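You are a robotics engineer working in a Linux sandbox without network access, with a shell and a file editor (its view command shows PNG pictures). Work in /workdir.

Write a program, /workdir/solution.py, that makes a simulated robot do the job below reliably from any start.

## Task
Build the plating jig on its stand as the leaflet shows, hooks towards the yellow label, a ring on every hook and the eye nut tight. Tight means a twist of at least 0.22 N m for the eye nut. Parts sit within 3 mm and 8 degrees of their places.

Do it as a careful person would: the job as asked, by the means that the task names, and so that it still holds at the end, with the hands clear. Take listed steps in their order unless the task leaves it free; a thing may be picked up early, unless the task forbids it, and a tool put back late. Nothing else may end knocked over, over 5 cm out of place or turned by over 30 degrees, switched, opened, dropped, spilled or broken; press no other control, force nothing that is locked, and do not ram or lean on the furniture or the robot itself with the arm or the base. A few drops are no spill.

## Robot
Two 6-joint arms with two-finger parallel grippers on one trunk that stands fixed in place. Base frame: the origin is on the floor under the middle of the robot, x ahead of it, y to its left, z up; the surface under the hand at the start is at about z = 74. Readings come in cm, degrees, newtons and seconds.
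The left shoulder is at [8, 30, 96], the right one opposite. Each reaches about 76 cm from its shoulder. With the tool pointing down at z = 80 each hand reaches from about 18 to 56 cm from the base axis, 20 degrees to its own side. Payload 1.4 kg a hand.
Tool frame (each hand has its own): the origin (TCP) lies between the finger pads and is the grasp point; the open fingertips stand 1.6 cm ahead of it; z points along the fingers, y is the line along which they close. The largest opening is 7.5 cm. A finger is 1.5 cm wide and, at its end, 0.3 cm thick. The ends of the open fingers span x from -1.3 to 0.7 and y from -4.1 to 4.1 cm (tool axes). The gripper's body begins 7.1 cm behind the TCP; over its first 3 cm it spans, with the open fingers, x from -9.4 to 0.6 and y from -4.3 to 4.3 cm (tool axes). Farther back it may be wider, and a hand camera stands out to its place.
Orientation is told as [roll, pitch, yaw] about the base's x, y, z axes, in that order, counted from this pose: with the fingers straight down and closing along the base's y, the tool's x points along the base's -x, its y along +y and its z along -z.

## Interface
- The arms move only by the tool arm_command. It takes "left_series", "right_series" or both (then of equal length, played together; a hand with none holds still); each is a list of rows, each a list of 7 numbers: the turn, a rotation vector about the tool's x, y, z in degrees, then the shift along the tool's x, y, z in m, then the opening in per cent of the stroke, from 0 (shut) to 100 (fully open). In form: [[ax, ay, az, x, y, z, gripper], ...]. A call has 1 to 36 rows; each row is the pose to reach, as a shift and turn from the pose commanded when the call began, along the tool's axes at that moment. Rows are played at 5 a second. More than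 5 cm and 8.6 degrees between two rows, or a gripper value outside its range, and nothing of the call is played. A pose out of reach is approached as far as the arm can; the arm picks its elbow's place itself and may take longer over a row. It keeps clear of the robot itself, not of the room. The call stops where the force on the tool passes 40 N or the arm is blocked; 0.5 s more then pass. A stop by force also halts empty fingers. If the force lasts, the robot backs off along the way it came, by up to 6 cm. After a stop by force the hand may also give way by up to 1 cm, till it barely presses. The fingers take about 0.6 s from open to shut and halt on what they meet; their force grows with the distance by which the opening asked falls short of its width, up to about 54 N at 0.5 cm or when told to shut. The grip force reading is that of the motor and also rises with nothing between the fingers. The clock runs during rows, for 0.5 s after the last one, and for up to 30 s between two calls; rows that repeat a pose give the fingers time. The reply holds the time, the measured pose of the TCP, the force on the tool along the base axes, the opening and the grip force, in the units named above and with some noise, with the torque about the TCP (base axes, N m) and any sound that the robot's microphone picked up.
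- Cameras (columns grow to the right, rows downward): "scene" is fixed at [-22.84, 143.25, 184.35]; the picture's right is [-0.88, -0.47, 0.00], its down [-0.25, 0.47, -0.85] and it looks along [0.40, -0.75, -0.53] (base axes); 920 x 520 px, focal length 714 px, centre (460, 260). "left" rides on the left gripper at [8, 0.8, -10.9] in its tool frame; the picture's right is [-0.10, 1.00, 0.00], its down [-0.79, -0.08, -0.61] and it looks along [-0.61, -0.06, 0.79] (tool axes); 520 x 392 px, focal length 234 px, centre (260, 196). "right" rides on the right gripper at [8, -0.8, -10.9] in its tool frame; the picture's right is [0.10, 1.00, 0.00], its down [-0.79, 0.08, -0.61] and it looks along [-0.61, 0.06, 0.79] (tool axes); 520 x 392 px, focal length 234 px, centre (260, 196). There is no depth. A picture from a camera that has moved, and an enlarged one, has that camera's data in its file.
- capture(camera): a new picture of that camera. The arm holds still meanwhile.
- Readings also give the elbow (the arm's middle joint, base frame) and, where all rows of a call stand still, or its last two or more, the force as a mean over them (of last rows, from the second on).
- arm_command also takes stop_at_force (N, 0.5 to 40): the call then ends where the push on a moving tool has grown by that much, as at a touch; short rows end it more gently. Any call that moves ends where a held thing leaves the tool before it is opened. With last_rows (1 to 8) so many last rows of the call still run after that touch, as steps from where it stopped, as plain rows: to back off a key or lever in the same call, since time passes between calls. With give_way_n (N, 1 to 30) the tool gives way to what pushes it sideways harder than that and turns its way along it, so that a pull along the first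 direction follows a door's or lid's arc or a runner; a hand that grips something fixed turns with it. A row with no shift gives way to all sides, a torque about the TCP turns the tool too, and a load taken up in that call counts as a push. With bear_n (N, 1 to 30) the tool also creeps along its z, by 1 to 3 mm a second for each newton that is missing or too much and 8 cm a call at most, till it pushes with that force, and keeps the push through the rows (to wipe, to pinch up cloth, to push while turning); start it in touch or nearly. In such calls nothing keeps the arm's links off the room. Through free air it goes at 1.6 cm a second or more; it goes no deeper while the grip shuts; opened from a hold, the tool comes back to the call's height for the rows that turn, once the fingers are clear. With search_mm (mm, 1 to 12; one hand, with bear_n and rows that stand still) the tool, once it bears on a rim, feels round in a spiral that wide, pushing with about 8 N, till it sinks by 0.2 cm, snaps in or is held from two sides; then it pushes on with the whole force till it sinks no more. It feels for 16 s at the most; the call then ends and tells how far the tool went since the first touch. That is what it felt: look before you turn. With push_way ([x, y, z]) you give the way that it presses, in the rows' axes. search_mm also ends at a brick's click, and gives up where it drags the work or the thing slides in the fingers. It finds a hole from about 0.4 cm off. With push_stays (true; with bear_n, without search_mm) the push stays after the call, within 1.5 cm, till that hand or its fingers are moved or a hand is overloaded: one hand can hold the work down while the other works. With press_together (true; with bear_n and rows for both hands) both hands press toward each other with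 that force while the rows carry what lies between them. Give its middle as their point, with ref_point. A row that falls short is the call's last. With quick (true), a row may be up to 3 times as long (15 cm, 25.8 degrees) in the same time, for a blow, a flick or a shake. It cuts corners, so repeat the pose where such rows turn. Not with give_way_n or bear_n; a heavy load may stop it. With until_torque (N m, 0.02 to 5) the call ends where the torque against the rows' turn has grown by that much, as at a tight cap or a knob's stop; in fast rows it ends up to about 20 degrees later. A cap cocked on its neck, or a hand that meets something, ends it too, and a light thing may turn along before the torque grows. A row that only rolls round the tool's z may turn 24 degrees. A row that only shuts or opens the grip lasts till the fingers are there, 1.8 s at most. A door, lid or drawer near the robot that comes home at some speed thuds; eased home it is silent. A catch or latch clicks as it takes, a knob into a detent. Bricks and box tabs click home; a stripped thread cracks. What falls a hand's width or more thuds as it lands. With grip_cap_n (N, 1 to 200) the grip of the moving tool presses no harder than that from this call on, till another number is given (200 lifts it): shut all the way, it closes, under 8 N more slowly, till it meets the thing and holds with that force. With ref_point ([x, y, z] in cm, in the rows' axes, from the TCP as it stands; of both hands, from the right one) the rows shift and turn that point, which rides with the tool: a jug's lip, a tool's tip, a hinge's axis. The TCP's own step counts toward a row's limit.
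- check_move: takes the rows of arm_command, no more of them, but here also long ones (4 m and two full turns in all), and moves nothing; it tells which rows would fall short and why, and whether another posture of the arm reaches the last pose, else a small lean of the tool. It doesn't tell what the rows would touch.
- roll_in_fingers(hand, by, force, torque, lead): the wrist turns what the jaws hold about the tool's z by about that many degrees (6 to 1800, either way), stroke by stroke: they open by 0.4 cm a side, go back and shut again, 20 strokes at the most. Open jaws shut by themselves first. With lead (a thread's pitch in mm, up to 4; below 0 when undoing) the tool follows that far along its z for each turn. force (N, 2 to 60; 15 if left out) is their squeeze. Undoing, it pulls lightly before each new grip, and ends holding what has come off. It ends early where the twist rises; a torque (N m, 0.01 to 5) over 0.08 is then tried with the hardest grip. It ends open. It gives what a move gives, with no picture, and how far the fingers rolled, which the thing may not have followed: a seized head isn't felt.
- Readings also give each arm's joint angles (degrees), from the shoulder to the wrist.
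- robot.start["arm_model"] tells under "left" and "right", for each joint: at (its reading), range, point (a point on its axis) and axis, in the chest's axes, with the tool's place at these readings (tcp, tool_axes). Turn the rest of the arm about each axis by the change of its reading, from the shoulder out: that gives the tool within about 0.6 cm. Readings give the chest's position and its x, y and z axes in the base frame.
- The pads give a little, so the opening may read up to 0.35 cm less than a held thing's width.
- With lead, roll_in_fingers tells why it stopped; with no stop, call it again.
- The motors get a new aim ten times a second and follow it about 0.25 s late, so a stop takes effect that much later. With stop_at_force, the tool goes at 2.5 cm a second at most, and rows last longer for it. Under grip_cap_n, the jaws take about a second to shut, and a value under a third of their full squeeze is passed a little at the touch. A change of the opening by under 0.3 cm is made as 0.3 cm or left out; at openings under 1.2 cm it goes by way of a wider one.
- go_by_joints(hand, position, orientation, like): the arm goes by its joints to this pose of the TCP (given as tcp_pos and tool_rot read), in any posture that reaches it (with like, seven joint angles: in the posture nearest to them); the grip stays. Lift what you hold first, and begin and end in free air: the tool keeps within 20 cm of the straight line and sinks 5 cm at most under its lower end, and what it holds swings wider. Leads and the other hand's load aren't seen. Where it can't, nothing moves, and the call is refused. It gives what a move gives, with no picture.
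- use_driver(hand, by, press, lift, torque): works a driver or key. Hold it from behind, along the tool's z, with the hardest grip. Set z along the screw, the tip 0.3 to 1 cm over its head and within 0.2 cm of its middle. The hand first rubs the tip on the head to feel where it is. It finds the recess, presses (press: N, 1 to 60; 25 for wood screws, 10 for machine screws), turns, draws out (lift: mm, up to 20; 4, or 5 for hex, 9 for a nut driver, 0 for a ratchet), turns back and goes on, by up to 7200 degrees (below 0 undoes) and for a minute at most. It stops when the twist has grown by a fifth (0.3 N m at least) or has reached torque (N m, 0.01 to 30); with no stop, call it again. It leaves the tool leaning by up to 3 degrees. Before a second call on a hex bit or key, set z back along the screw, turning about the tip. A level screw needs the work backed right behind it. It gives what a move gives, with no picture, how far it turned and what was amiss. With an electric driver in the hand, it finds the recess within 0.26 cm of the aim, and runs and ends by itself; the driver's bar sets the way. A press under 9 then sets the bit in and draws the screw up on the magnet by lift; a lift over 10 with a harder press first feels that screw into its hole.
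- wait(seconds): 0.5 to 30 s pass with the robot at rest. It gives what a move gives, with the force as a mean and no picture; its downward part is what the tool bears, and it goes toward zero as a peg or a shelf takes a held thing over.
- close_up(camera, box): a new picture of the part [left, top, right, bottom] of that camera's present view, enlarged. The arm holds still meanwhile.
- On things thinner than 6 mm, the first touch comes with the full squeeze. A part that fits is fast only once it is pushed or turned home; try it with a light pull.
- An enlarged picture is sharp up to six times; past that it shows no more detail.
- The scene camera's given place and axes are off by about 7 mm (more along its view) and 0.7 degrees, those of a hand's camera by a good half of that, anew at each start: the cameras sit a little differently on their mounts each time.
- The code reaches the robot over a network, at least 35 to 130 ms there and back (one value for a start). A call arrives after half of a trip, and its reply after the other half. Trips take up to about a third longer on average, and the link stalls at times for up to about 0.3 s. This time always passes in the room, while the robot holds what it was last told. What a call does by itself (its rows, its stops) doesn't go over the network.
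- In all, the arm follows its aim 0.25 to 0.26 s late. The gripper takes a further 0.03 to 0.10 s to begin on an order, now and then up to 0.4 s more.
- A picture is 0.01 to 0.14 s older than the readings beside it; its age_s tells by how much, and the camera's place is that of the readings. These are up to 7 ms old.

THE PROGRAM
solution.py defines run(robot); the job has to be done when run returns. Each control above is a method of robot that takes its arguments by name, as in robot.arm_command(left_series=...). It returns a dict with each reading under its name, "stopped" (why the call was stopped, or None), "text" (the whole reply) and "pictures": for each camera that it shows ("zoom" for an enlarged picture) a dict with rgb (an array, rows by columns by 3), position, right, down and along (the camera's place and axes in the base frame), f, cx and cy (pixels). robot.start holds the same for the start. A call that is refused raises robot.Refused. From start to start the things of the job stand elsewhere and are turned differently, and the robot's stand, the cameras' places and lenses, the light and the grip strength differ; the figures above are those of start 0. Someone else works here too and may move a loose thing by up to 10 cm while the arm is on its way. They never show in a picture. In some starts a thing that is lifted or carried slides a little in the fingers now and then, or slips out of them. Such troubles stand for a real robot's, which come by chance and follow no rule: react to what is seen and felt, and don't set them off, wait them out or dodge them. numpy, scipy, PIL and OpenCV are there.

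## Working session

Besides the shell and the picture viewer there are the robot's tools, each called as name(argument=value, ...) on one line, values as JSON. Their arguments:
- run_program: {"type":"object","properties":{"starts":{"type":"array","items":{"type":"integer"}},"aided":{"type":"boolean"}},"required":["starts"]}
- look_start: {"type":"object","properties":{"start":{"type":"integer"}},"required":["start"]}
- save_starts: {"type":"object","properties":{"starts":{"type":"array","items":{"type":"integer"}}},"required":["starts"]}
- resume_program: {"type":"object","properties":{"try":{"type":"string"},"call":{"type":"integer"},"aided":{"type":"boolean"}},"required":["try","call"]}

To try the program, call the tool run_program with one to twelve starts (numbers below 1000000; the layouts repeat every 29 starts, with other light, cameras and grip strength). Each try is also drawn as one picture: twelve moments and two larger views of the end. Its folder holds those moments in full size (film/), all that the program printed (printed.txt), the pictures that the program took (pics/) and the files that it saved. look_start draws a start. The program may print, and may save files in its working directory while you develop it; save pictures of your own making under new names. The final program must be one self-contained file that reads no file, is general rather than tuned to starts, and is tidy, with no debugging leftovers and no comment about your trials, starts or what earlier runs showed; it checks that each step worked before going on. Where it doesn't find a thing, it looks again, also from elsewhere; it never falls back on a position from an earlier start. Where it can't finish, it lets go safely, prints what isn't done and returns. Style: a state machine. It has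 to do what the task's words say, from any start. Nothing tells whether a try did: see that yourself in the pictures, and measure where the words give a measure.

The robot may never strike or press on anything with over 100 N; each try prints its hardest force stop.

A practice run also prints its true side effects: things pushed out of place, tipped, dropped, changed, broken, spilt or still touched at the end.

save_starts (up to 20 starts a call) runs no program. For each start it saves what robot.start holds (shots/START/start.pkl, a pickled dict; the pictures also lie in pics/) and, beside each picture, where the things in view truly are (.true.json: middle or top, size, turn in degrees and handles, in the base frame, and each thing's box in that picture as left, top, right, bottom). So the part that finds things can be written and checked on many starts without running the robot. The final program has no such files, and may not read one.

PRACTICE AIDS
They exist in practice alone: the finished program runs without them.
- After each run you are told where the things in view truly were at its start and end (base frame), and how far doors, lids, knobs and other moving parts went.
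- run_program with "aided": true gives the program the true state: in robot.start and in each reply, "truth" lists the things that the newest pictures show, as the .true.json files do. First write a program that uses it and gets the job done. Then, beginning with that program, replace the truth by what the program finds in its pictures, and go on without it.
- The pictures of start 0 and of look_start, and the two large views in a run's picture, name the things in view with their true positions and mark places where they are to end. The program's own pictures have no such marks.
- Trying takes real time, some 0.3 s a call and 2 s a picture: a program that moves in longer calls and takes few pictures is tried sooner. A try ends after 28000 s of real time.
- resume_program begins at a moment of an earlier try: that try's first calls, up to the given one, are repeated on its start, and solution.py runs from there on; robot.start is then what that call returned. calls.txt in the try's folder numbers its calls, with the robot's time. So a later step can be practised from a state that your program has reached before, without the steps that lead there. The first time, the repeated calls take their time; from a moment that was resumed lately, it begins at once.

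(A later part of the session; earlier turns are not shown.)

```bash
cd /workdir; cat src/c_vision.py
```

```text
# ---------------------------------------------------------------- pictures

WOOD = np.array([0.21, 0.33, 5.05])
SHINY, DIRECTIONS = ("steel", "brass", "mirror"), 16
PAINTS = {
    "green": lambda red, warm, light: ramp(-red, 0.05, 0.35),
    "yellow": lambda red, warm, light: ramp(warm - 1.5 * red, 0.25, 0.6) * ramp(red, -0.1, 0),
    "copper": lambda red, warm, light: ramp(red, 0.29, 0.43) * ramp(warm - 1.5 * red, 0.35, 0.15),
    "grey": lambda red, warm, light: ramp(warm, 0.25, 0.1) * ramp(red, -0.25, -0.12),
    "finger": lambda red, warm, light: ramp(warm, 0.3, 0.15) * ramp(light, 4.9, 4.4),
    "paper": lambda red, warm, light: ramp(warm, 0.22, 0.12) * ramp(red, -0.12, -0.05) * ramp(light, 4.9, 5.15),
    "steel": lambda red, warm, light: ramp(warm + red, 0.6, 0.3) * ramp(red, -0.25, -0.12),
    "brass": lambda red, warm, light: ramp(warm, 0.55, 0.85),
    "table": lambda red, warm, light: ramp(abs(red - 0.22), 0.16, 0.1) * ramp(abs(warm - 0.38), 0.24, 0.16),
}


class View:
    """One picture, with the frame of its camera and the camera's colour cast."""

    def __init__(self, picture, frame, cast):
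        self.rgb, self.frame, self.cast = picture["rgb"].astype(np.float32), frame, cast
        self.focal, self.centre = picture["f"], np.array([picture["cx"], picture["cy"]])
        self.size = np.array(self.rgb.shape[1::-1])
        self.maps = {}
        self.refresh()

    def refresh(self):
        self.camera = self.frame.world()
        self.eye = self.camera[:3, 3]

    def local(self, points):
        return (points - self.eye) @ self.camera[:3, :3]

    def project(self, points):
        local = self.local(points)
        return self.centre + self.focal * local[..., :2] / np.maximum(local[..., 2:], 0.5)

    def rays(self, pixels):
        flat = (pixels - self.centre) / self.focal
        return np.concatenate([flat, np.ones(flat.shape[:-1] + (1,))], -1) @ self.camera[:3, :3].T

    def on_level(self, pixels, z):
        rays = self.rays(pixels)
        return self.eye + rays * (z - self.eye[2]) / np.minimum(rays[..., 2:], -1e-3)

    def inside(self, pixels, border=4):
        return np.all((pixels > border) & (pixels < self.size - border), -1)

    def colour(self, rgb):
        """Redness, warmth and lightness, with the camera's cast taken out."""
        r, g, b = np.moveaxis(np.log(rgb + 6), -1, 0)
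        return r - g - self.cast[0], g - b - self.cast[1], (r + g + b) / 3 - self.cast[2]

    def paint_map(self, paint, blur=0):
        if (paint, blur) not in self.maps:
            if blur:
                self.maps[paint, blur] = cv2.GaussianBlur(self.paint_map(paint), (0, 0), blur / 2)
            else:
                self.maps[paint, blur] = PAINTS[paint](*self.colour(self.rgb)).astype(np.float32)
        return self.maps[paint, blur]

    def edge_maps(self):
        """Sharp edges of any colour: their strength, their direction, and the distance to them by direction."""
        if "edges" not in self.maps:
            down, right = np.gradient(cv2.GaussianBlur(np.sqrt(self.rgb + 6), (0, 0), 0.8), axis=(0, 1))
            slope = np.sqrt((down ** 2 + right ** 2).sum(2))
            angle = np.arctan2(2 * (down * right).sum(2), (right ** 2 - down ** 2).sum(2)) / 2
            grid, across = np.dstack(np.indices(slope.shape)[::-1]) + 0.5, np.dstack([np.cos(angle), np.sin(angle)])
            beside = [[lookup(slope, grid + k * way * across) for way in (1, -1)] for k in (1, 3)]
            strength = (slope - np.mean(beside[1], 0)) / (0.025 + 0.6 * np.percentile(slope, 30))
            crest = (slope >= np.max(beside[0], 0)) & (strength > 1) & (slope > 1.3 * np.min(beside[1], 0))
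            distances = [cv2.distanceTransform(np.uint8(~(crest & (np.cos(2 * (angle - way)) > 0.84))), cv2.DIST_L2, 3)
                         for way in np.arange(DIRECTIONS) * math.pi / DIRECTIONS]
            self.maps["edges"] = strength, angle, np.array(distances)
        return self.maps["edges"]

    def edge_distance(self, pixels, normals):
        """Distance in pixels to the nearest sharp edge that has about this normal."""
        way = np.round(np.arctan2(normals[..., 1], normals[..., 0]) * DIRECTIONS / math.pi).astype(int) % DIRECTIONS
        column, row = np.moveaxis(np.clip(pixels, 0, self.size - 1).astype(int), -1, 0)
        return self.edge_maps()[2][way, row, column]

    def slopes(self, points, normals, origin):
        """How the points move along their normals in the picture, per step of their thing about the origin."""
        local = self.local(points)
        gradient = np.c_[normals, -(normals * local[:, :2]).sum(1) / local[:, 2]] * self.focal / local[:, 2:]
        gradient = gradient @ self.camera[:3, :3].T
        return np.c_[gradient, np.cross(points - origin, gradient)]


def lookup(image, pixels):
    pixels = (pixels - 0.5).astype(np.float32)
    return cv2.remap(image, pixels[..., 0], pixels[..., 1], cv2.INTER_LINEAR, borderMode=cv2.BORDER_REPLICATE)


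def colour_cast(view):
    """How many samples of the table's wood show, and the camera's cast that they give."""
    pixels = view.project(block(np.arange(28, 62.0), np.arange(-25, 60.0), (TABLE,)))
    pixels = pixels[view.inside(pixels)]
    if len(pixels) < 300:
        return 0, view.cast
    red, warm, light = view.colour(lookup(view.rgb, pixels[None])[0])
    wood = (red > 0.08) & (red < 0.5) & (warm > 0.15) & (warm < 0.7) & (light > 4.2)
    if wood.sum() < 200:
        return 0, view.cast
    return wood.sum(), np.median([red[wood], warm[wood], light[wood]], 1) - WOOD + view.cast


def first_hits(view, pixels, shape, T):
    """Depth at which each pixel's ray meets each part of a shape."""
    rays, to_middle = view.rays(pixels), carry(T, shape.middle) - view.eye
    near = np.linalg.norm(np.cross(unit(rays), to_middle), axis=1) < shape.radius
    depths = np.full((len(pixels), len(shape.paints)), np.inf)
    if near.any():
        depths[near] = shape.depths((view.eye - T[:3, 3]) @ T[:3, :3], rays[near] @ T[:3, :3])
    return depths


def outline(view, shape, T, others, gap=6.0):
    """Points of a shape's outline that should show in the picture, their picture normals and their paints."""
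    ends, outward, owner = shape.rim((view.eye - T[:3, 3]) @ T[:3, :3])
    ends, outward = carry(T, ends), outward @ T[:3, :3].T
    pixels = view.project(ends)
    lengths = np.linalg.norm(np.diff(np.clip(pixels, -view.size, 2 * view.size), axis=1)[:, 0], axis=1)
    enlarged = view.focal > 20 * view.local(ends[:, 0])[:, 2]
    lengths *= np.isin(shape.paints[owner], list(PAINTS)) | (shape.paints[owner] == "mirror") & enlarged
    counts = np.diff(np.r_[0, np.round(np.cumsum(np.minimum(lengths / gap, 120)))]).astype(int)
    which = np.repeat(np.arange(len(counts)), counts)
    share = (np.arange(len(which)) - (np.cumsum(counts) - counts)[which] + 0.5) / counts[which]
    along = ends[which, 1] - ends[which, 0]
    points = ends[which, 0] + along * share[:, None]
    shown = view.inside(view.project(points)) & (view.local(points)[:, 2] > 2)
    which, along, points = which[shown], along[shown], points[shown]
    pixels, depth, owner = view.project(points), view.local(points)[:, 2:], owner[which]
    normals = unit(view.project(points + along * 1e-3) - pixels)[:, ::-1] * [-1, 1]
    normals *= np.sign(((view.project(points + 1e-3 * outward[which]) - pixels) * normals).sum(1))[:, None]
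    paints, count = shape.paints[owner], len(points)
    probes = np.vstack([pixels - 1.5 * normals, pixels + 3.0 * normals])
    clear = np.ones(count, bool)
    for index, (other, place) in enumerate([(shape, T)] + others):
        hits = first_hits(view, probes, other, place)
        if index == 0:
            hits[np.arange(count), owner] = np.inf
        alike = np.isfinite(hits[count:]) & (paints[:, None] == other.paints)
        clear &= ~((np.minimum(hits[:count], hits[count:]) < depth - 0.1) | alike).any(1)
    return points[clear], normals[clear], paints[clear]


def find_edges(view, pixels, normals, paints, reach):
    """Where along each normal its paint ends, and how clearly."""
    offsets = np.arange(-reach - 4, reach + 5.0)
    line = pixels[:, None] + offsets[:, None] * normals[:, None]
    tangents = normals[:, None, ::-1] * [-1, 1]
    rgb = sum(lookup(view.rgb, line + k * tangents) for k in (-1, 0, 1)) / 3
    colour, painted = view.colour(rgb), np.zeros(rgb.shape[:2])
    for paint in set(paints):
        painted[paints == paint] = PAINTS[paint](*colour)[paints == paint]

    def mean_at(values, *places):
        return sum(values[:, k:k + 2 * reach + 1] for k in places) / len(places)

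    jump = np.linalg.norm(mean_at(rgb, 3) - mean_at(rgb, 5), axis=2)
    score = (mean_at(painted, 1, 2, 3) - mean_at(painted, 5, 6, 7)) * (0.6 + 0.4 * ramp(jump, 0, 60))
    places, rows = np.arange(-reach, reach + 1), np.arange(len(pixels))
    best = np.argmax(score * (1 - 0.4 * (places / (reach + 1)) ** 2), 1)
    near = rgb[rows[:, None], best[:, None] + np.arange(9)]
    change = np.maximum((-np.diff(near, axis=1) * (near[:, :2] - near[:, 7:]).mean(1)[:, None]).sum(2), 0)
    change[:, [0, -1]] = 0
    change = np.maximum(change - 0.3 * change.max(1, keepdims=True), 0)
    return places[best] + change @ (np.arange(8) - 3.5) / (change.sum(1) + 1e-9), score[rows, best]


def find_sharp_edges(view, pixels, normals, reach):
    """Where along each normal a sharp edge crosses it, and how clearly; for metal, which mirrors any colour."""
    strength, angle, _ = view.edge_maps()
    offsets, rows = np.arange(-reach - 1, reach + 2.0), np.arange(len(pixels))
    line, tangents = pixels[:, None] + offsets[:, None] * normals[:, None], normals[:, None, ::-1] * [-1, 1]
    facing = np.arctan2(normals[:, 1:], normals[:, :1])
    profile = sum(lookup(strength, line + k * tangents) for k in (-1.5, 0, 1.5)) / 3
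    square = lookup(np.cos(2 * angle), line) * np.cos(2 * facing) + lookup(np.sin(2 * angle), line) * np.sin(2 * facing)
    before, here, after = profile[:, :-2], profile[:, 1:-1], profile[:, 2:]
    score = ramp(here, 0.3, 3.0) * ramp(square[:, 1:-1], 0.5, 0.8) * (here >= np.maximum(before, after))
    best = np.argmax(score * (1 - 0.6 * (offsets[1:-1] / (reach + 1)) ** 2), 1)
    peak = (after - before) / np.maximum(2 * (2 * here - before - after), 1e-6)
    return offsets[best + 1] + np.clip(peak[rows, best], -0.5, 0.5), score[rows, best]


def stepped(T, step, origin):
    """T after a step in world axes about the origin."""
    R = rotation(step[3:])
    return pose(R, origin - R @ origin + step[:3]) @ T


def paint_rater(view, points, normals, paints, origin):
    """Rates steps of an outline by the paint inside it against the paint outside."""
    def rate(steps, scale):
        pixels = view.project(points + steps[:, None, :3] + np.cross(steps[:, None, 3:], points - origin))
        score = np.zeros(len(steps))
        for paint in set(paints):
            image, k = view.paint_map(paint, 2 ** int(math.log2(scale))), paints == paint
            inner, outer = (lookup(image, pixels[:, k] + sign * scale * normals[k]) for sign in (-1, 1))
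            score += (inner - outer).sum(1) / len(points)
        return score
    return rate


def wire_rater(view, shape, T, others):
    """Rates steps of a shiny wire by the sharp edges along both its sides, and a little by its paint."""
    line, thickness, paint = shape.wire
    line = line @ T[:3, :3].T
    grid = block(*(np.arange(3.0, size, 6) for size in view.size), (0,))[:, :2]
    near = np.linalg.norm(np.cross(unit(view.rays(grid)), T[:3, 3] - view.eye), axis=1) < shape.radius
    nearest = np.full(len(grid), 1e3)
    for other, place in others:
        nearest[near] = np.minimum(nearest[near], first_hits(view, grid[near], other, place).min(1))
    nearest = cv2.erode(nearest.reshape(-1, len(set(grid[:, 1]))).T.astype(np.float32), np.ones((2, 2)))

    def rate(steps, scale):
        points = line @ np.swapaxes(Rotation.from_rotvec(steps[:, 3:]).as_matrix(), 1, 2) + steps[:, None, :3] + T[:3, 3]
        pixels, depth = view.project(points), view.local(points)[..., 2]
        along = np.roll(pixels, 1, 1) - np.roll(pixels, -1, 1)
        normals, half = unit(along)[..., ::-1] * [-1, 1], (thickness * view.focal / np.maximum(depth, 2))[..., None]
        weights, image, score = np.sqrt(np.linalg.norm(along, axis=2)), view.paint_map(paint, 2), 0
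        for side in (normals, -normals):
            rim = pixels + half * side
            fits = 1 / (1 + (view.edge_distance(rim, normals) / scale) ** 2)
            fits += 0.3 * (lookup(image, pixels + 0.5 * half * side) - lookup(image, rim + (1.5 + scale) * side))
            shown = view.inside(rim) & (lookup(nearest, rim / 6) > depth - 0.3)
            score += (np.where(shown, fits, 0.55) * weights).sum(1) / weights.sum(1)
        return score
    return rate


def coarse_step(view, shape, T, others, prior):
    """Random search, within the prior, for the step that lays the outline on its borders in the picture."""
    origin = T[:3, 3]
    points, normals, paints = outline(view, shape, T, others)
    picked = RANDOM.permutation(np.flatnonzero(paints != "mirror"))[:90]
    if len(picked) < 8:
        return np.zeros(6)
    points, normals, paints = points[picked], normals[picked], paints[picked]
    root = np.linalg.cholesky(prior)
    slopes = view.slopes(points, normals, origin) @ root
    stiffness = slopes.T @ slopes / len(points)
    doubt = math.sqrt(np.trace(stiffness))
    if doubt < 1.0:
        return np.zeros(6)
    slim = shape.slim * view.focal / np.median(view.local(points)[:, 2])
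    scale, kept = max(min(doubt / 1.5, slim), 1.5), 12
    if shape.pieces:
        rate = paint_rater(view, points, normals, paints, origin)
    else:
        rate, scale, kept = wire_rater(view, shape, T, others), min(scale, 4.0), 30
    tries = RANDOM.normal(size=(int(np.clip(400 * doubt / scale, 400, 2000)), 6)) * 1.3
    tries[0] = 0
    for _ in range(4 + int(math.log2(scale))):
        best = tries[np.argsort(0.008 * (tries ** 2).sum(1) - rate(tries @ root.T, scale))[:kept]]
        jitter = np.linalg.cholesky(np.linalg.inv(3 * np.eye(6) + stiffness / (0.7 * scale) ** 2))
        tries = np.vstack([best, np.repeat(best, 20, 0) + RANDOM.normal(size=(20 * kept, 6)) @ jitter.T])
        scale = max(scale * 0.6, 1.5)
    return root @ best[0]


class Fit:
    """A shape's outline fitted to a picture, starting from a pose T with a prior on steps about its origin."""

    def __init__(self, view, shape, T, others, prior):
        origin, self.quality, self.count, self.surprise = T[:3, 3], 0.0, 0, 0.0
        self.step, self.pose = coarse_step(view, shape, T, others, prior), T
        certainty = np.linalg.inv(prior)
        for reach in (5, 3, 2) if shape.pieces else (3, 3, 2):
            place = stepped(T, self.step, origin)
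            points, normals, paints = outline(view, shape, place, others, 5.0)
            self.count = len(points)
            if self.count < 10:
                return
            pixels, shiny, (offsets, score) = view.project(points), np.isin(paints, SHINY), np.zeros((2, self.count))
            if shiny.any():
                offsets[shiny], score[shiny] = find_sharp_edges(view, pixels[shiny], normals[shiny], reach)
            if not shiny.all():
                offsets[~shiny], score[~shiny] = find_edges(view, pixels[~shiny], normals[~shiny], paints[~shiny], reach)
            slopes = np.c_[view.slopes(points, normals, place[:3, 3]), np.ones(self.count)]
            noise = np.hypot(0.4, shape.rough * view.focal / view.local(points)[:, 2])
            base = np.zeros((7, 7))
            base[:6, :6], base[6, 6] = certainty, 1 / (0.7 * np.median(noise)) ** 2
            change = np.zeros(7)
            for _ in range(4):
                miss = offsets - slopes @ change
                trust = (score > 0.2) / (1 + (miss / np.maximum(0.5 * reach, 1.5 * noise)) ** 2) ** 2
                weights = trust / noise ** 2 * min(1.0, 30 / (trust.sum() + 1e-9))
                total = base + slopes.T @ (slopes * weights[:, None])
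                change = np.linalg.solve(total, slopes.T @ (weights * offsets) - base @ np.r_[self.step, 0])
            self.step = np.r_[self.step[:3] + change[:3],
                              rotation_vector(rotation(change[3:6]) @ rotation(self.step[3:]))]
        total = np.linalg.inv(np.linalg.inv(total)[:6, :6])
        self.pose, self.information, self.pull = stepped(T, self.step, origin), total - certainty, total @ self.step
        self.quality = np.mean((score > 0.2) & (np.abs(offsets - slopes @ change) < np.maximum(1.2, 1.5 * noise)))
        self.surprise = self.step @ certainty @ self.step


# ---------------------------------------------------------------- what is believed about the poses

def skew(v):
    return np.array([[0, -v[2], v[1]], [v[2], 0, -v[0]], [-v[1], v[0], 0]])


class Belief:
    """Covariance of the errors of all frames, six numbers each."""

    def __init__(self):
        self.frames, self.covariance = [], np.zeros((0, 0))

    def enrol(self, frame):
        frame.slots = slice(len(self.covariance), len(self.covariance) + 6)
        self.frames.append(frame)
        self.covariance = np.pad(self.covariance, (0, 6))

    def snapshot(self):
        return self.covariance.copy(), [(frame, dict(vars(frame))) for frame in self.frames]

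    def restore(self, snapshot):
        self.covariance, self.frames = snapshot[0], [frame for frame, _ in snapshot[1]]
        for frame, state in snapshot[1]:
            vars(frame).update(state)

    def reset(self, frame, doubt):
        self.covariance[frame.slots] = self.covariance[:, frame.slots] = 0
        self.loosen(frame, doubt)

    def loosen(self, frame, doubt):
        self.covariance[frame.slots, frame.slots] += doubt

    def fade(self, frame, keep, doubt):
        """Lets a frame's offset fade towards zero and its covariance towards the given one."""
        frame.T = nudge(keep * step_of(frame.T))
        self.covariance[frame.slots] *= keep
        self.covariance[:, frame.slots] *= keep
        self.loosen(frame, doubt * (1 - keep ** 2))

    def relative(self, frame, reference, origin):
        """How the errors move a frame against another, about the origin, and the covariance of that."""
        effect = frame.effect(origin) - reference.effect(origin)
        return effect, effect @ self.covariance @ effect.T + spread(0.01, 0.02)

    def absorb(self, frame, camera, fit):
        """Takes in a fit of a frame's pose against a camera."""
        T = frame.world()
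        effect, prior = self.relative(frame, camera, T[:3, 3])
        posterior = np.linalg.inv(np.linalg.inv(prior) + fit.information)
        wanted = inverse(camera.world()) @ stepped(T, posterior @ fit.pull, T[:3, 3])
        gain = self.covariance @ effect.T @ np.linalg.inv(prior)
        self.covariance -= gain @ (prior - posterior) @ gain.T
        self.covariance = (self.covariance + self.covariance.T) / 2
        for _ in range(2 if np.linalg.norm(fit.step[3:]) > 0.02 else 1):
            goal, now = camera.world() @ wanted, frame.world()
            errors = gain @ np.r_[goal[:3, 3] - now[:3, 3], rotation_vector(goal[:3, :3] @ now[:3, :3].T)]
            for each in self.frames:
                each.correct(errors[each.slots])


class Frame:
    """An uncertain pose on a parent frame; None is the world."""

    kind = "hand"

    def __init__(self, belief, parent, T, doubt):
        self.belief = belief
        belief.enrol(self)
        self.put(parent, T, doubt)

    def put(self, parent, T, doubt):
        self.parent, self.T = parent, T
        self.belief.reset(self, doubt)

    def world(self):
        return self.T if self.parent is None else self.parent.world() @ self.T

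    def correct(self, errors):
        self.T = self.T @ nudge(errors)

    def own_effect(self, origin):
        T = self.world()
        R = T[:3, :3]
        return np.block([[R, skew(T[:3, 3] - origin) @ R], [np.zeros((3, 3)), R]])

    def effect(self, origin):
        """This frame's step about the origin, in world axes, per error of every frame."""
        effect = np.zeros((6, len(self.belief.covariance))) if self.parent is None else self.parent.effect(origin)
        effect[:, self.slots] = self.own_effect(origin)
        return effect


class Linkage(Frame):
    """An arm from its base to its tool; its errors are the offsets of the joint readings."""

    def __init__(self, belief, base, sign, reading):
        self.sign, self.offsets = sign, np.zeros(6)
        super().__init__(belief, base, np.eye(4), np.diag(np.radians([1.5, 1.0, 1.5, 2.0, 2.5, 3.0]) ** 2))
        self.read(reading)

    def read(self, reading):
        self.reading = reading
        self.links = links(self.sign, reading + self.offsets)
        self.T = self.links[-1]

    def correct(self, errors):
        self.offsets = self.offsets + np.degrees(errors)
        self.read(self.reading)

    def own_effect(self, origin):
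        base, senses = self.parent.world(), (-self.sign, 1, 1, 1, self.sign, self.sign)
        columns = []
        for link, axis, sense in zip(self.links, JOINT_AXES, senses):
            T = base @ link
            columns.append(np.r_[np.cross(T[:3, 3] - origin, T[:3, axis]), T[:3, axis]] * sense)
        return np.array(columns).T


class Thing(Frame):
    """A frame with a shape. Its slack tells how far it may have moved on its parent since it was last seen."""

    def __init__(self, belief, kind, parent, T, doubt):
        self.kind, self.shape, self.last_fit, self.tries = kind, SHAPES[kind], None, Counter()
        super().__init__(belief, parent, T, doubt)

    def put(self, parent, T, doubt, slack=None):
        super().put(parent, T, doubt)
        self.slack = doubt if slack is None else slack
        self.lost = self.sought = self.guessed = self.propped = False

    def lose(self, last_seen):
        self.put(None, last_seen, spread(1.0, 10.0))
        self.lost = True

    def support(self):
        return "table" if self.parent is None else self.parent.kind

    def stir(self, share):
        self.belief.loosen(self, self.slack * share ** 2)

    def corners(self):
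        return carry(self.world(), self.shape.corners)


def in_own_axes(doubt, T):
    """A covariance of steps in a parent's frame, as one of steps of the thing at T."""
    back = T[:3, :3].T
    adjoint = np.block([[back, -back @ skew(T[:3, 3])], [np.zeros((3, 3)), back]])
    return adjoint @ doubt @ adjoint.T
```

```bash
cd /workdir; cat src/d_hand.py
```

```text
# ---------------------------------------------------------------- moving an arm

STROKE = 7.5
PLAY = np.array([0.2, 0.03, 0.05, 0.06, 0.08, 0.18])
SOFTNESS = np.array([0.75, 0.8, 0.75, 5.4, 5.4, 5.4])
FRICTION = np.array([0.62, 0.27, 0.56, 0.81, 0.77, 0.94])
FRICTION_PER_TORQUE = np.array([0, 0.156, 0.11, 0.62, 1.3, 0])
OWN_WEIGHTS = ((2, (0, 0, 0), 7.0), (3, (0, 0, 0), 15.0), (6, (-HAND_OFFSET, 0, -10), 5.0))
LOAD_WEIGHTS = {"bar": 1.66, "nut": 0.6}
RUN_UP = np.array([0.5, 0.7, 0.8, 0.8, 0.7, 0.8])


def pose_from_reading(position, angles):
    roll, pitch, yaw = angles
    return shift(*position) @ turn("z", yaw) @ turn("y", pitch) @ turn("x", roll) @ DOWN


def camera_from_picture(picture):
    u, _, v = np.linalg.svd(np.array([picture["right"], picture["down"], picture["along"]]).T)
    return pose(u @ v, picture["position"])


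def between(A, B, spacing=1.0):
    """Poses on the straight way from A to B, A left out."""
    distance, angle = apart(A, B)
    step, count = step_of(inverse(A) @ B), int(max(distance, angle / 3) / spacing) + 1
    return np.array([A @ nudge(step * k / count) for k in range(1, count + 1)])


class Hand:
    """One arm. Its soft joints trail their aims by sag and friction, so the aims lead by as much.

    For each joint a local bias and the friction's scale are learnt as the arm moves.
    """

    def __init__(self, robot, belief, side):
        start = robot.start
        self.robot, self.belief, self.side, self.sign = robot, belief, side, SIDES[side]
        self.origin = shift(*start["chest position"]) @ shift(6, 30 * self.sign)
        read = pose_from_reading(start[side + "_tcp_pos"], start[side + "_tool_rot"])
        self.reading = joints_for(self.sign, inverse(self.origin) @ read)[0]
        self.joints, self.aim, self.heading = self.reading.copy(), self.reading.copy(), np.zeros(6)
        self.lag, self.lag_doubt = np.tile([0.0, 1.0], (6, 1)), np.tile(np.diag([0.15, 0.12]) ** 2, (6, 1, 1))
        camera = camera_from_picture(start["pictures"][side])
        self.mount = pose((inverse(read) @ camera)[:3, :3], (8.01, 0.784 * self.sign, -10.93))
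        self.picture_shift = shift(*(read @ self.mount - camera)[:3, 3])
        self.base = Frame(belief, None, self.origin, spread(0.8, 1.0))
        self.linkage = Linkage(belief, self.base, self.sign, self.joints)
        self.tool = Frame(belief, self.linkage, np.eye(4), self.wobble())
        self.camera = Frame(belief, self.tool, self.mount, spread(0.4, 0.5))
        self.opening = self.width = STROKE
        self.cast, self.wood_seen = np.zeros(3), 0
        self.load = self.hold = None
        self.reply, self.adrift, self.first_picture = start, False, start["pictures"][side]

    def wobble(self):
        """Covariance of the part of the tool's pose error that changes with every move."""
        T = self.linkage.world()
        effect = np.kron(np.eye(2), T[:3, :3].T) @ self.linkage.own_effect(T[:3, 3])
        return effect @ effect.T * math.radians(0.16) ** 2 + spread(0.09, 0.15)

    def pose(self):
        return self.tool.world()

    def frames(self, joints):
        """World frames of the links and of the tool at these joint angles."""
        frames = [self.base.T @ link for link in links(self.sign, joints + self.linkage.offsets)]
        return frames[:-1] + [frames[-1] @ self.tool.T]

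    def solve(self, T):
        """Joint angles that truly bring the tool to T, and the degrees that they have to spare."""
        joints, spare = joints_for(self.sign, inverse(self.base.T) @ T @ inverse(self.tool.T))
        joints = joints - self.linkage.offsets
        return joints, np.minimum(spare, np.minimum(joints - LIMITS[:, 0], LIMITS[:, 1] - joints).min(-1) - 1.5)

    def parts(self, joints=None):
        """Shapes and poses of the hand and the arm."""
        frames = self.frames(self.joints if joints is None else joints)
        return [(hand_shape(round(self.width, 1)), frames[-1])] + [(s, frames[k]) for k, s in LINK_SHAPES.items()]

    def bulk(self):
        """Generous balls round the arm, for the other one to keep out of: centres and radii."""
        frames = self.frames(self.joints)
        groups = [(frames[-1], np.array([(0, 0, -1, 5.0), (-4.4, 0, -7, 8.0), (-4.4, 0, -16, 4.5), (8, 0, -12, 3.0)])),
                  (frames[1], np.array([(0, 0, 0, 6.0), (0, 0, 7, 5.0)]))]
        groups += [(frames[k], balls) for k, balls in ARM_BALLS.items()]
        return np.vstack([np.c_[carry(T, balls[:, :3]), balls[:, 3] + 2.0] for T, balls in groups])

    def take_pose(self, read):
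        reading = joints_for(self.sign, inverse(self.origin) @ read)[0]
        moved = np.linalg.norm(reading - self.reading)
        self.joints, self.reading = np.clip(self.joints, reading - PLAY, reading + PLAY), reading
        self.linkage.read(self.joints)
        if moved > 0.25:
            self.belief.fade(self.tool, math.exp(-moved / 25) * (1 - 0.15 * min(moved / 2, 1)), self.wobble())

    def take(self, reply):
        self.reply, self.width = reply, reply[self.side + "_grip_width"]
        self.take_pose(pose_from_reading(reply[self.side + "_tcp_pos"], reply[self.side + "_tool_rot"]))

    def picture(self, box=None):
        reply = self.robot.capture(camera=self.side) if box is None else self.robot.close_up(camera=self.side, box=box)
        picture = reply["pictures"][self.side if box is None else "zoom"]
        self.take_pose(self.picture_shift @ camera_from_picture(picture) @ inverse(self.mount))
        return View(picture, self.camera, self.cast)

    def order(self, control, **arguments):
        try:
            self.take(getattr(self.robot, control)(**arguments))
        except self.robot.Refused as refusal:
            raise Trouble(f"a move was refused: {refusal}") from refusal

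    def play(self, aims, **options):
        """Plays joint aims as rows; says whether they all ran."""
        poses = list(links(self.sign, np.vstack([self.aim, aims]))[-1])
        rows = poses[:1]
        for T in poses[1:]:
            distance, angle = apart(rows[-1], T)
            rows += [T] if distance < 4.8 and angle < 8.2 else list(between(rows[-1], T, 2.5))
        for first in range(0, len(rows) - 1, 36):
            steps = [step_of(inverse(rows[first]) @ T) for T in rows[first + 1:first + 37]]
            series = [[*np.degrees(step[3:]).tolist(), *(step[:3] / 100).tolist(), self.opening / STROKE * 100]
                      for step in steps]
            self.order("arm_command", **{self.side + "_series": series}, **options)
            self.aim = joints_for(self.sign, rows[first + len(steps)])[0]
            if self.reply["stopped"] or "out of reach" in self.reply["text"]:
                self.adrift = True
                if self.reply["stopped"] or np.abs(self.aim - self.reading).max() > 3:
                    self.aim, self.heading = self.reading.copy(), np.zeros(6)
                    self.check_load()
                    return False
        self.check_load()
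        return True

    def anchor(self):
        """After a stop the commanded pose is known only roughly; this sets it to the present pose."""
        if self.adrift:
            position, angles = (self.reply[self.side + name] for name in ("_tcp_pos", "_tool_rot"))
            self.order("go_by_joints", hand=self.side, position=position, orientation=angles,
                       like=self.reply[self.side + "_joint angles"])
            self.aim = joints_for(self.sign, inverse(self.origin) @ pose_from_reading(position, angles))[0]
            self.adrift, self.heading = False, np.zeros(6)

    def check_load(self):
        if self.load is not None and (self.width < 0.08 or "left the tool" in (self.reply["stopped"] or "")):
            thing, self.load = self.load, None
            thing.lose(thing.world())
            raise Trouble(f"the {thing.kind} slipped out")

    def schedule(self, path, pace):
        """Joint goals, one a row, that start and end gently; pace 1 is about 17 cm a second."""
        path = np.vstack([np.linspace(a, b, int(np.abs(b - a).max() / 3) + 2)[:-1] for a, b in zip(path, path[1:])]
                         + [path[-1:]])
        tools = links(self.sign, path)[-1]
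        spans = [max(d / 3.5, a / 6.5) for d, a in map(apart, tools, tools[1:])]
        clock = np.r_[0, np.cumsum(np.maximum(spans, np.abs(np.diff(path, axis=0)).max(1) / 7))]
        count = int(clock[-1] / pace + 2.3 * min(1.0, math.sqrt(clock[-1] / pace))) + 1
        speeds = np.minimum(np.minimum(np.arange(count) + 1, count - np.arange(count) - 0.4) / 3, 1)
        return np.array([np.interp(np.cumsum(speeds) / speeds.sum() * clock[-1], clock, q) for q in path.T]).T

    def steer(self, goals, free=True, press=0.0, **options):
        """Plays joint goals, pressing down with so many newtons. Only free moves teach the lags."""
        weight, centre = (0.0, np.zeros(3)) if self.load is None else (
            LOAD_WEIGHTS.get(self.load.kind, 0.2), self.load.T[:3, 3])
        own, extra = (moments(self.sign, goals, each) for each in (OWN_WEIGHTS, [(6, centre, weight - press)]))
        sags, bands = SOFTNESS * (extra + 0.04 * own), FRICTION + FRICTION_PER_TORQUE * np.abs(own + extra)
        before, keep = self.joints, math.exp(-np.linalg.norm(goals[-1] - self.joints) / 30)
        self.lag[:, 0] *= keep
        self.lag_doubt = self.lag_doubt * np.outer([keep, 1], [keep, 1]) + np.diag([0.15 ** 2 * (1 - keep ** 2), 1e-5])
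        aims, turned_at = [], before
        for goal, sag, band in zip(goals, sags, bands):
            moving = np.abs(goal - turned_at) > 0.1
            self.heading = np.where(moving, np.sign(goal - turned_at), self.heading)
            turned_at = np.where(moving, goal, turned_at)
            aims.append(goal + sag + self.lag[:, 0] + self.heading * band * self.lag[:, 1])
        ran = self.play(np.clip(aims + aims[-1:], LIMITS[:, 0] + 0.5, LIMITS[:, 1] - 0.5), **options)
        slid = np.minimum(np.abs(self.joints - before), np.abs(goals[-1] - goals[-5:][0]) / 0.7) > RUN_UP
        for k in np.flatnonzero(slid) if ran and free else []:
            self.learn_lag(k, np.array([1, self.heading[k] * bands[-1, k]]), self.aim[k] - self.joints[k] - sags[-1, k])
        return ran

    def learn_lag(self, joint, row, lag):
        doubt = self.lag_doubt[joint]
        gain = doubt @ row / (row @ doubt @ row + 0.18 ** 2)
        self.lag[joint] += gain * np.clip(lag - row @ self.lag[joint], -0.6, 0.6)
        doubt -= np.outer(gain, row @ doubt)

    def follow(self, path, pace=1.0, free=True, **options):
        return self.steer(self.schedule(np.vstack([self.joints, path]), pace), free, **options)

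    def trace(self, poses, pace=0.5, free=True, **options):
        path, spare = self.solve(np.asarray(poses))
        if spare.min() < -1.0:
            raise Trouble("a pose is out of reach")
        return self.follow(path, pace, free, **options)

    def line(self, T, pace=0.5, free=True, **options):
        return self.trace(between(self.pose(), T), pace, free, **options)

    def miss(self, T):
        return self.pose()[:3, 3] - T[:3, 3]

    def settle(self, T, away, tolerances, attempts=2):
        """While T is missed, backs off and comes again with every joint sliding, so that the lags repeat."""
        for attempt in range(attempts):
            if np.linalg.norm(self.miss(T) / tolerances) < 1 + 0.25 * attempt:
                return
            goal = self.solve(T)[0]
            back = self.solve(shift(*away) @ T)[0] - goal
            back = np.where(np.abs(back) > RUN_UP, back, np.copysign(RUN_UP, back + 0.1))
            self.steer(goal + np.array([0.7, 1, 1, 1, 0.7, 0.4, 0.15, 0, 0])[:, None] * back, free=False)
            self.lag[:, 0] += 0.7 * np.clip(goal - self.joints, -0.6, 0.6)

    def stir_round(self, T, radius, press):
        """Presses down at T while circling and wagging, so that the load finds its way in."""
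        phase = np.arange(14) * math.pi / 3.5
        size = radius * np.minimum(np.arange(14) + 1, 14 - np.arange(14)).clip(0, 3) / 3
        centre = shift(*self.load.world()[:3, 3])
        wag = centre @ turn("z", 8 * size * np.sin(0.6 * phase)) @ inverse(centre)
        poses = shift(size * np.cos(phase), size * np.sin(phase)) @ wag @ T
        self.steer(self.solve(np.concatenate([poses, [T]]))[0], free=False, press=press)

    def grip(self, opening, rows=2, **options):
        self.opening = opening
        self.play([self.aim] * rows, **options)
        return self.width
```

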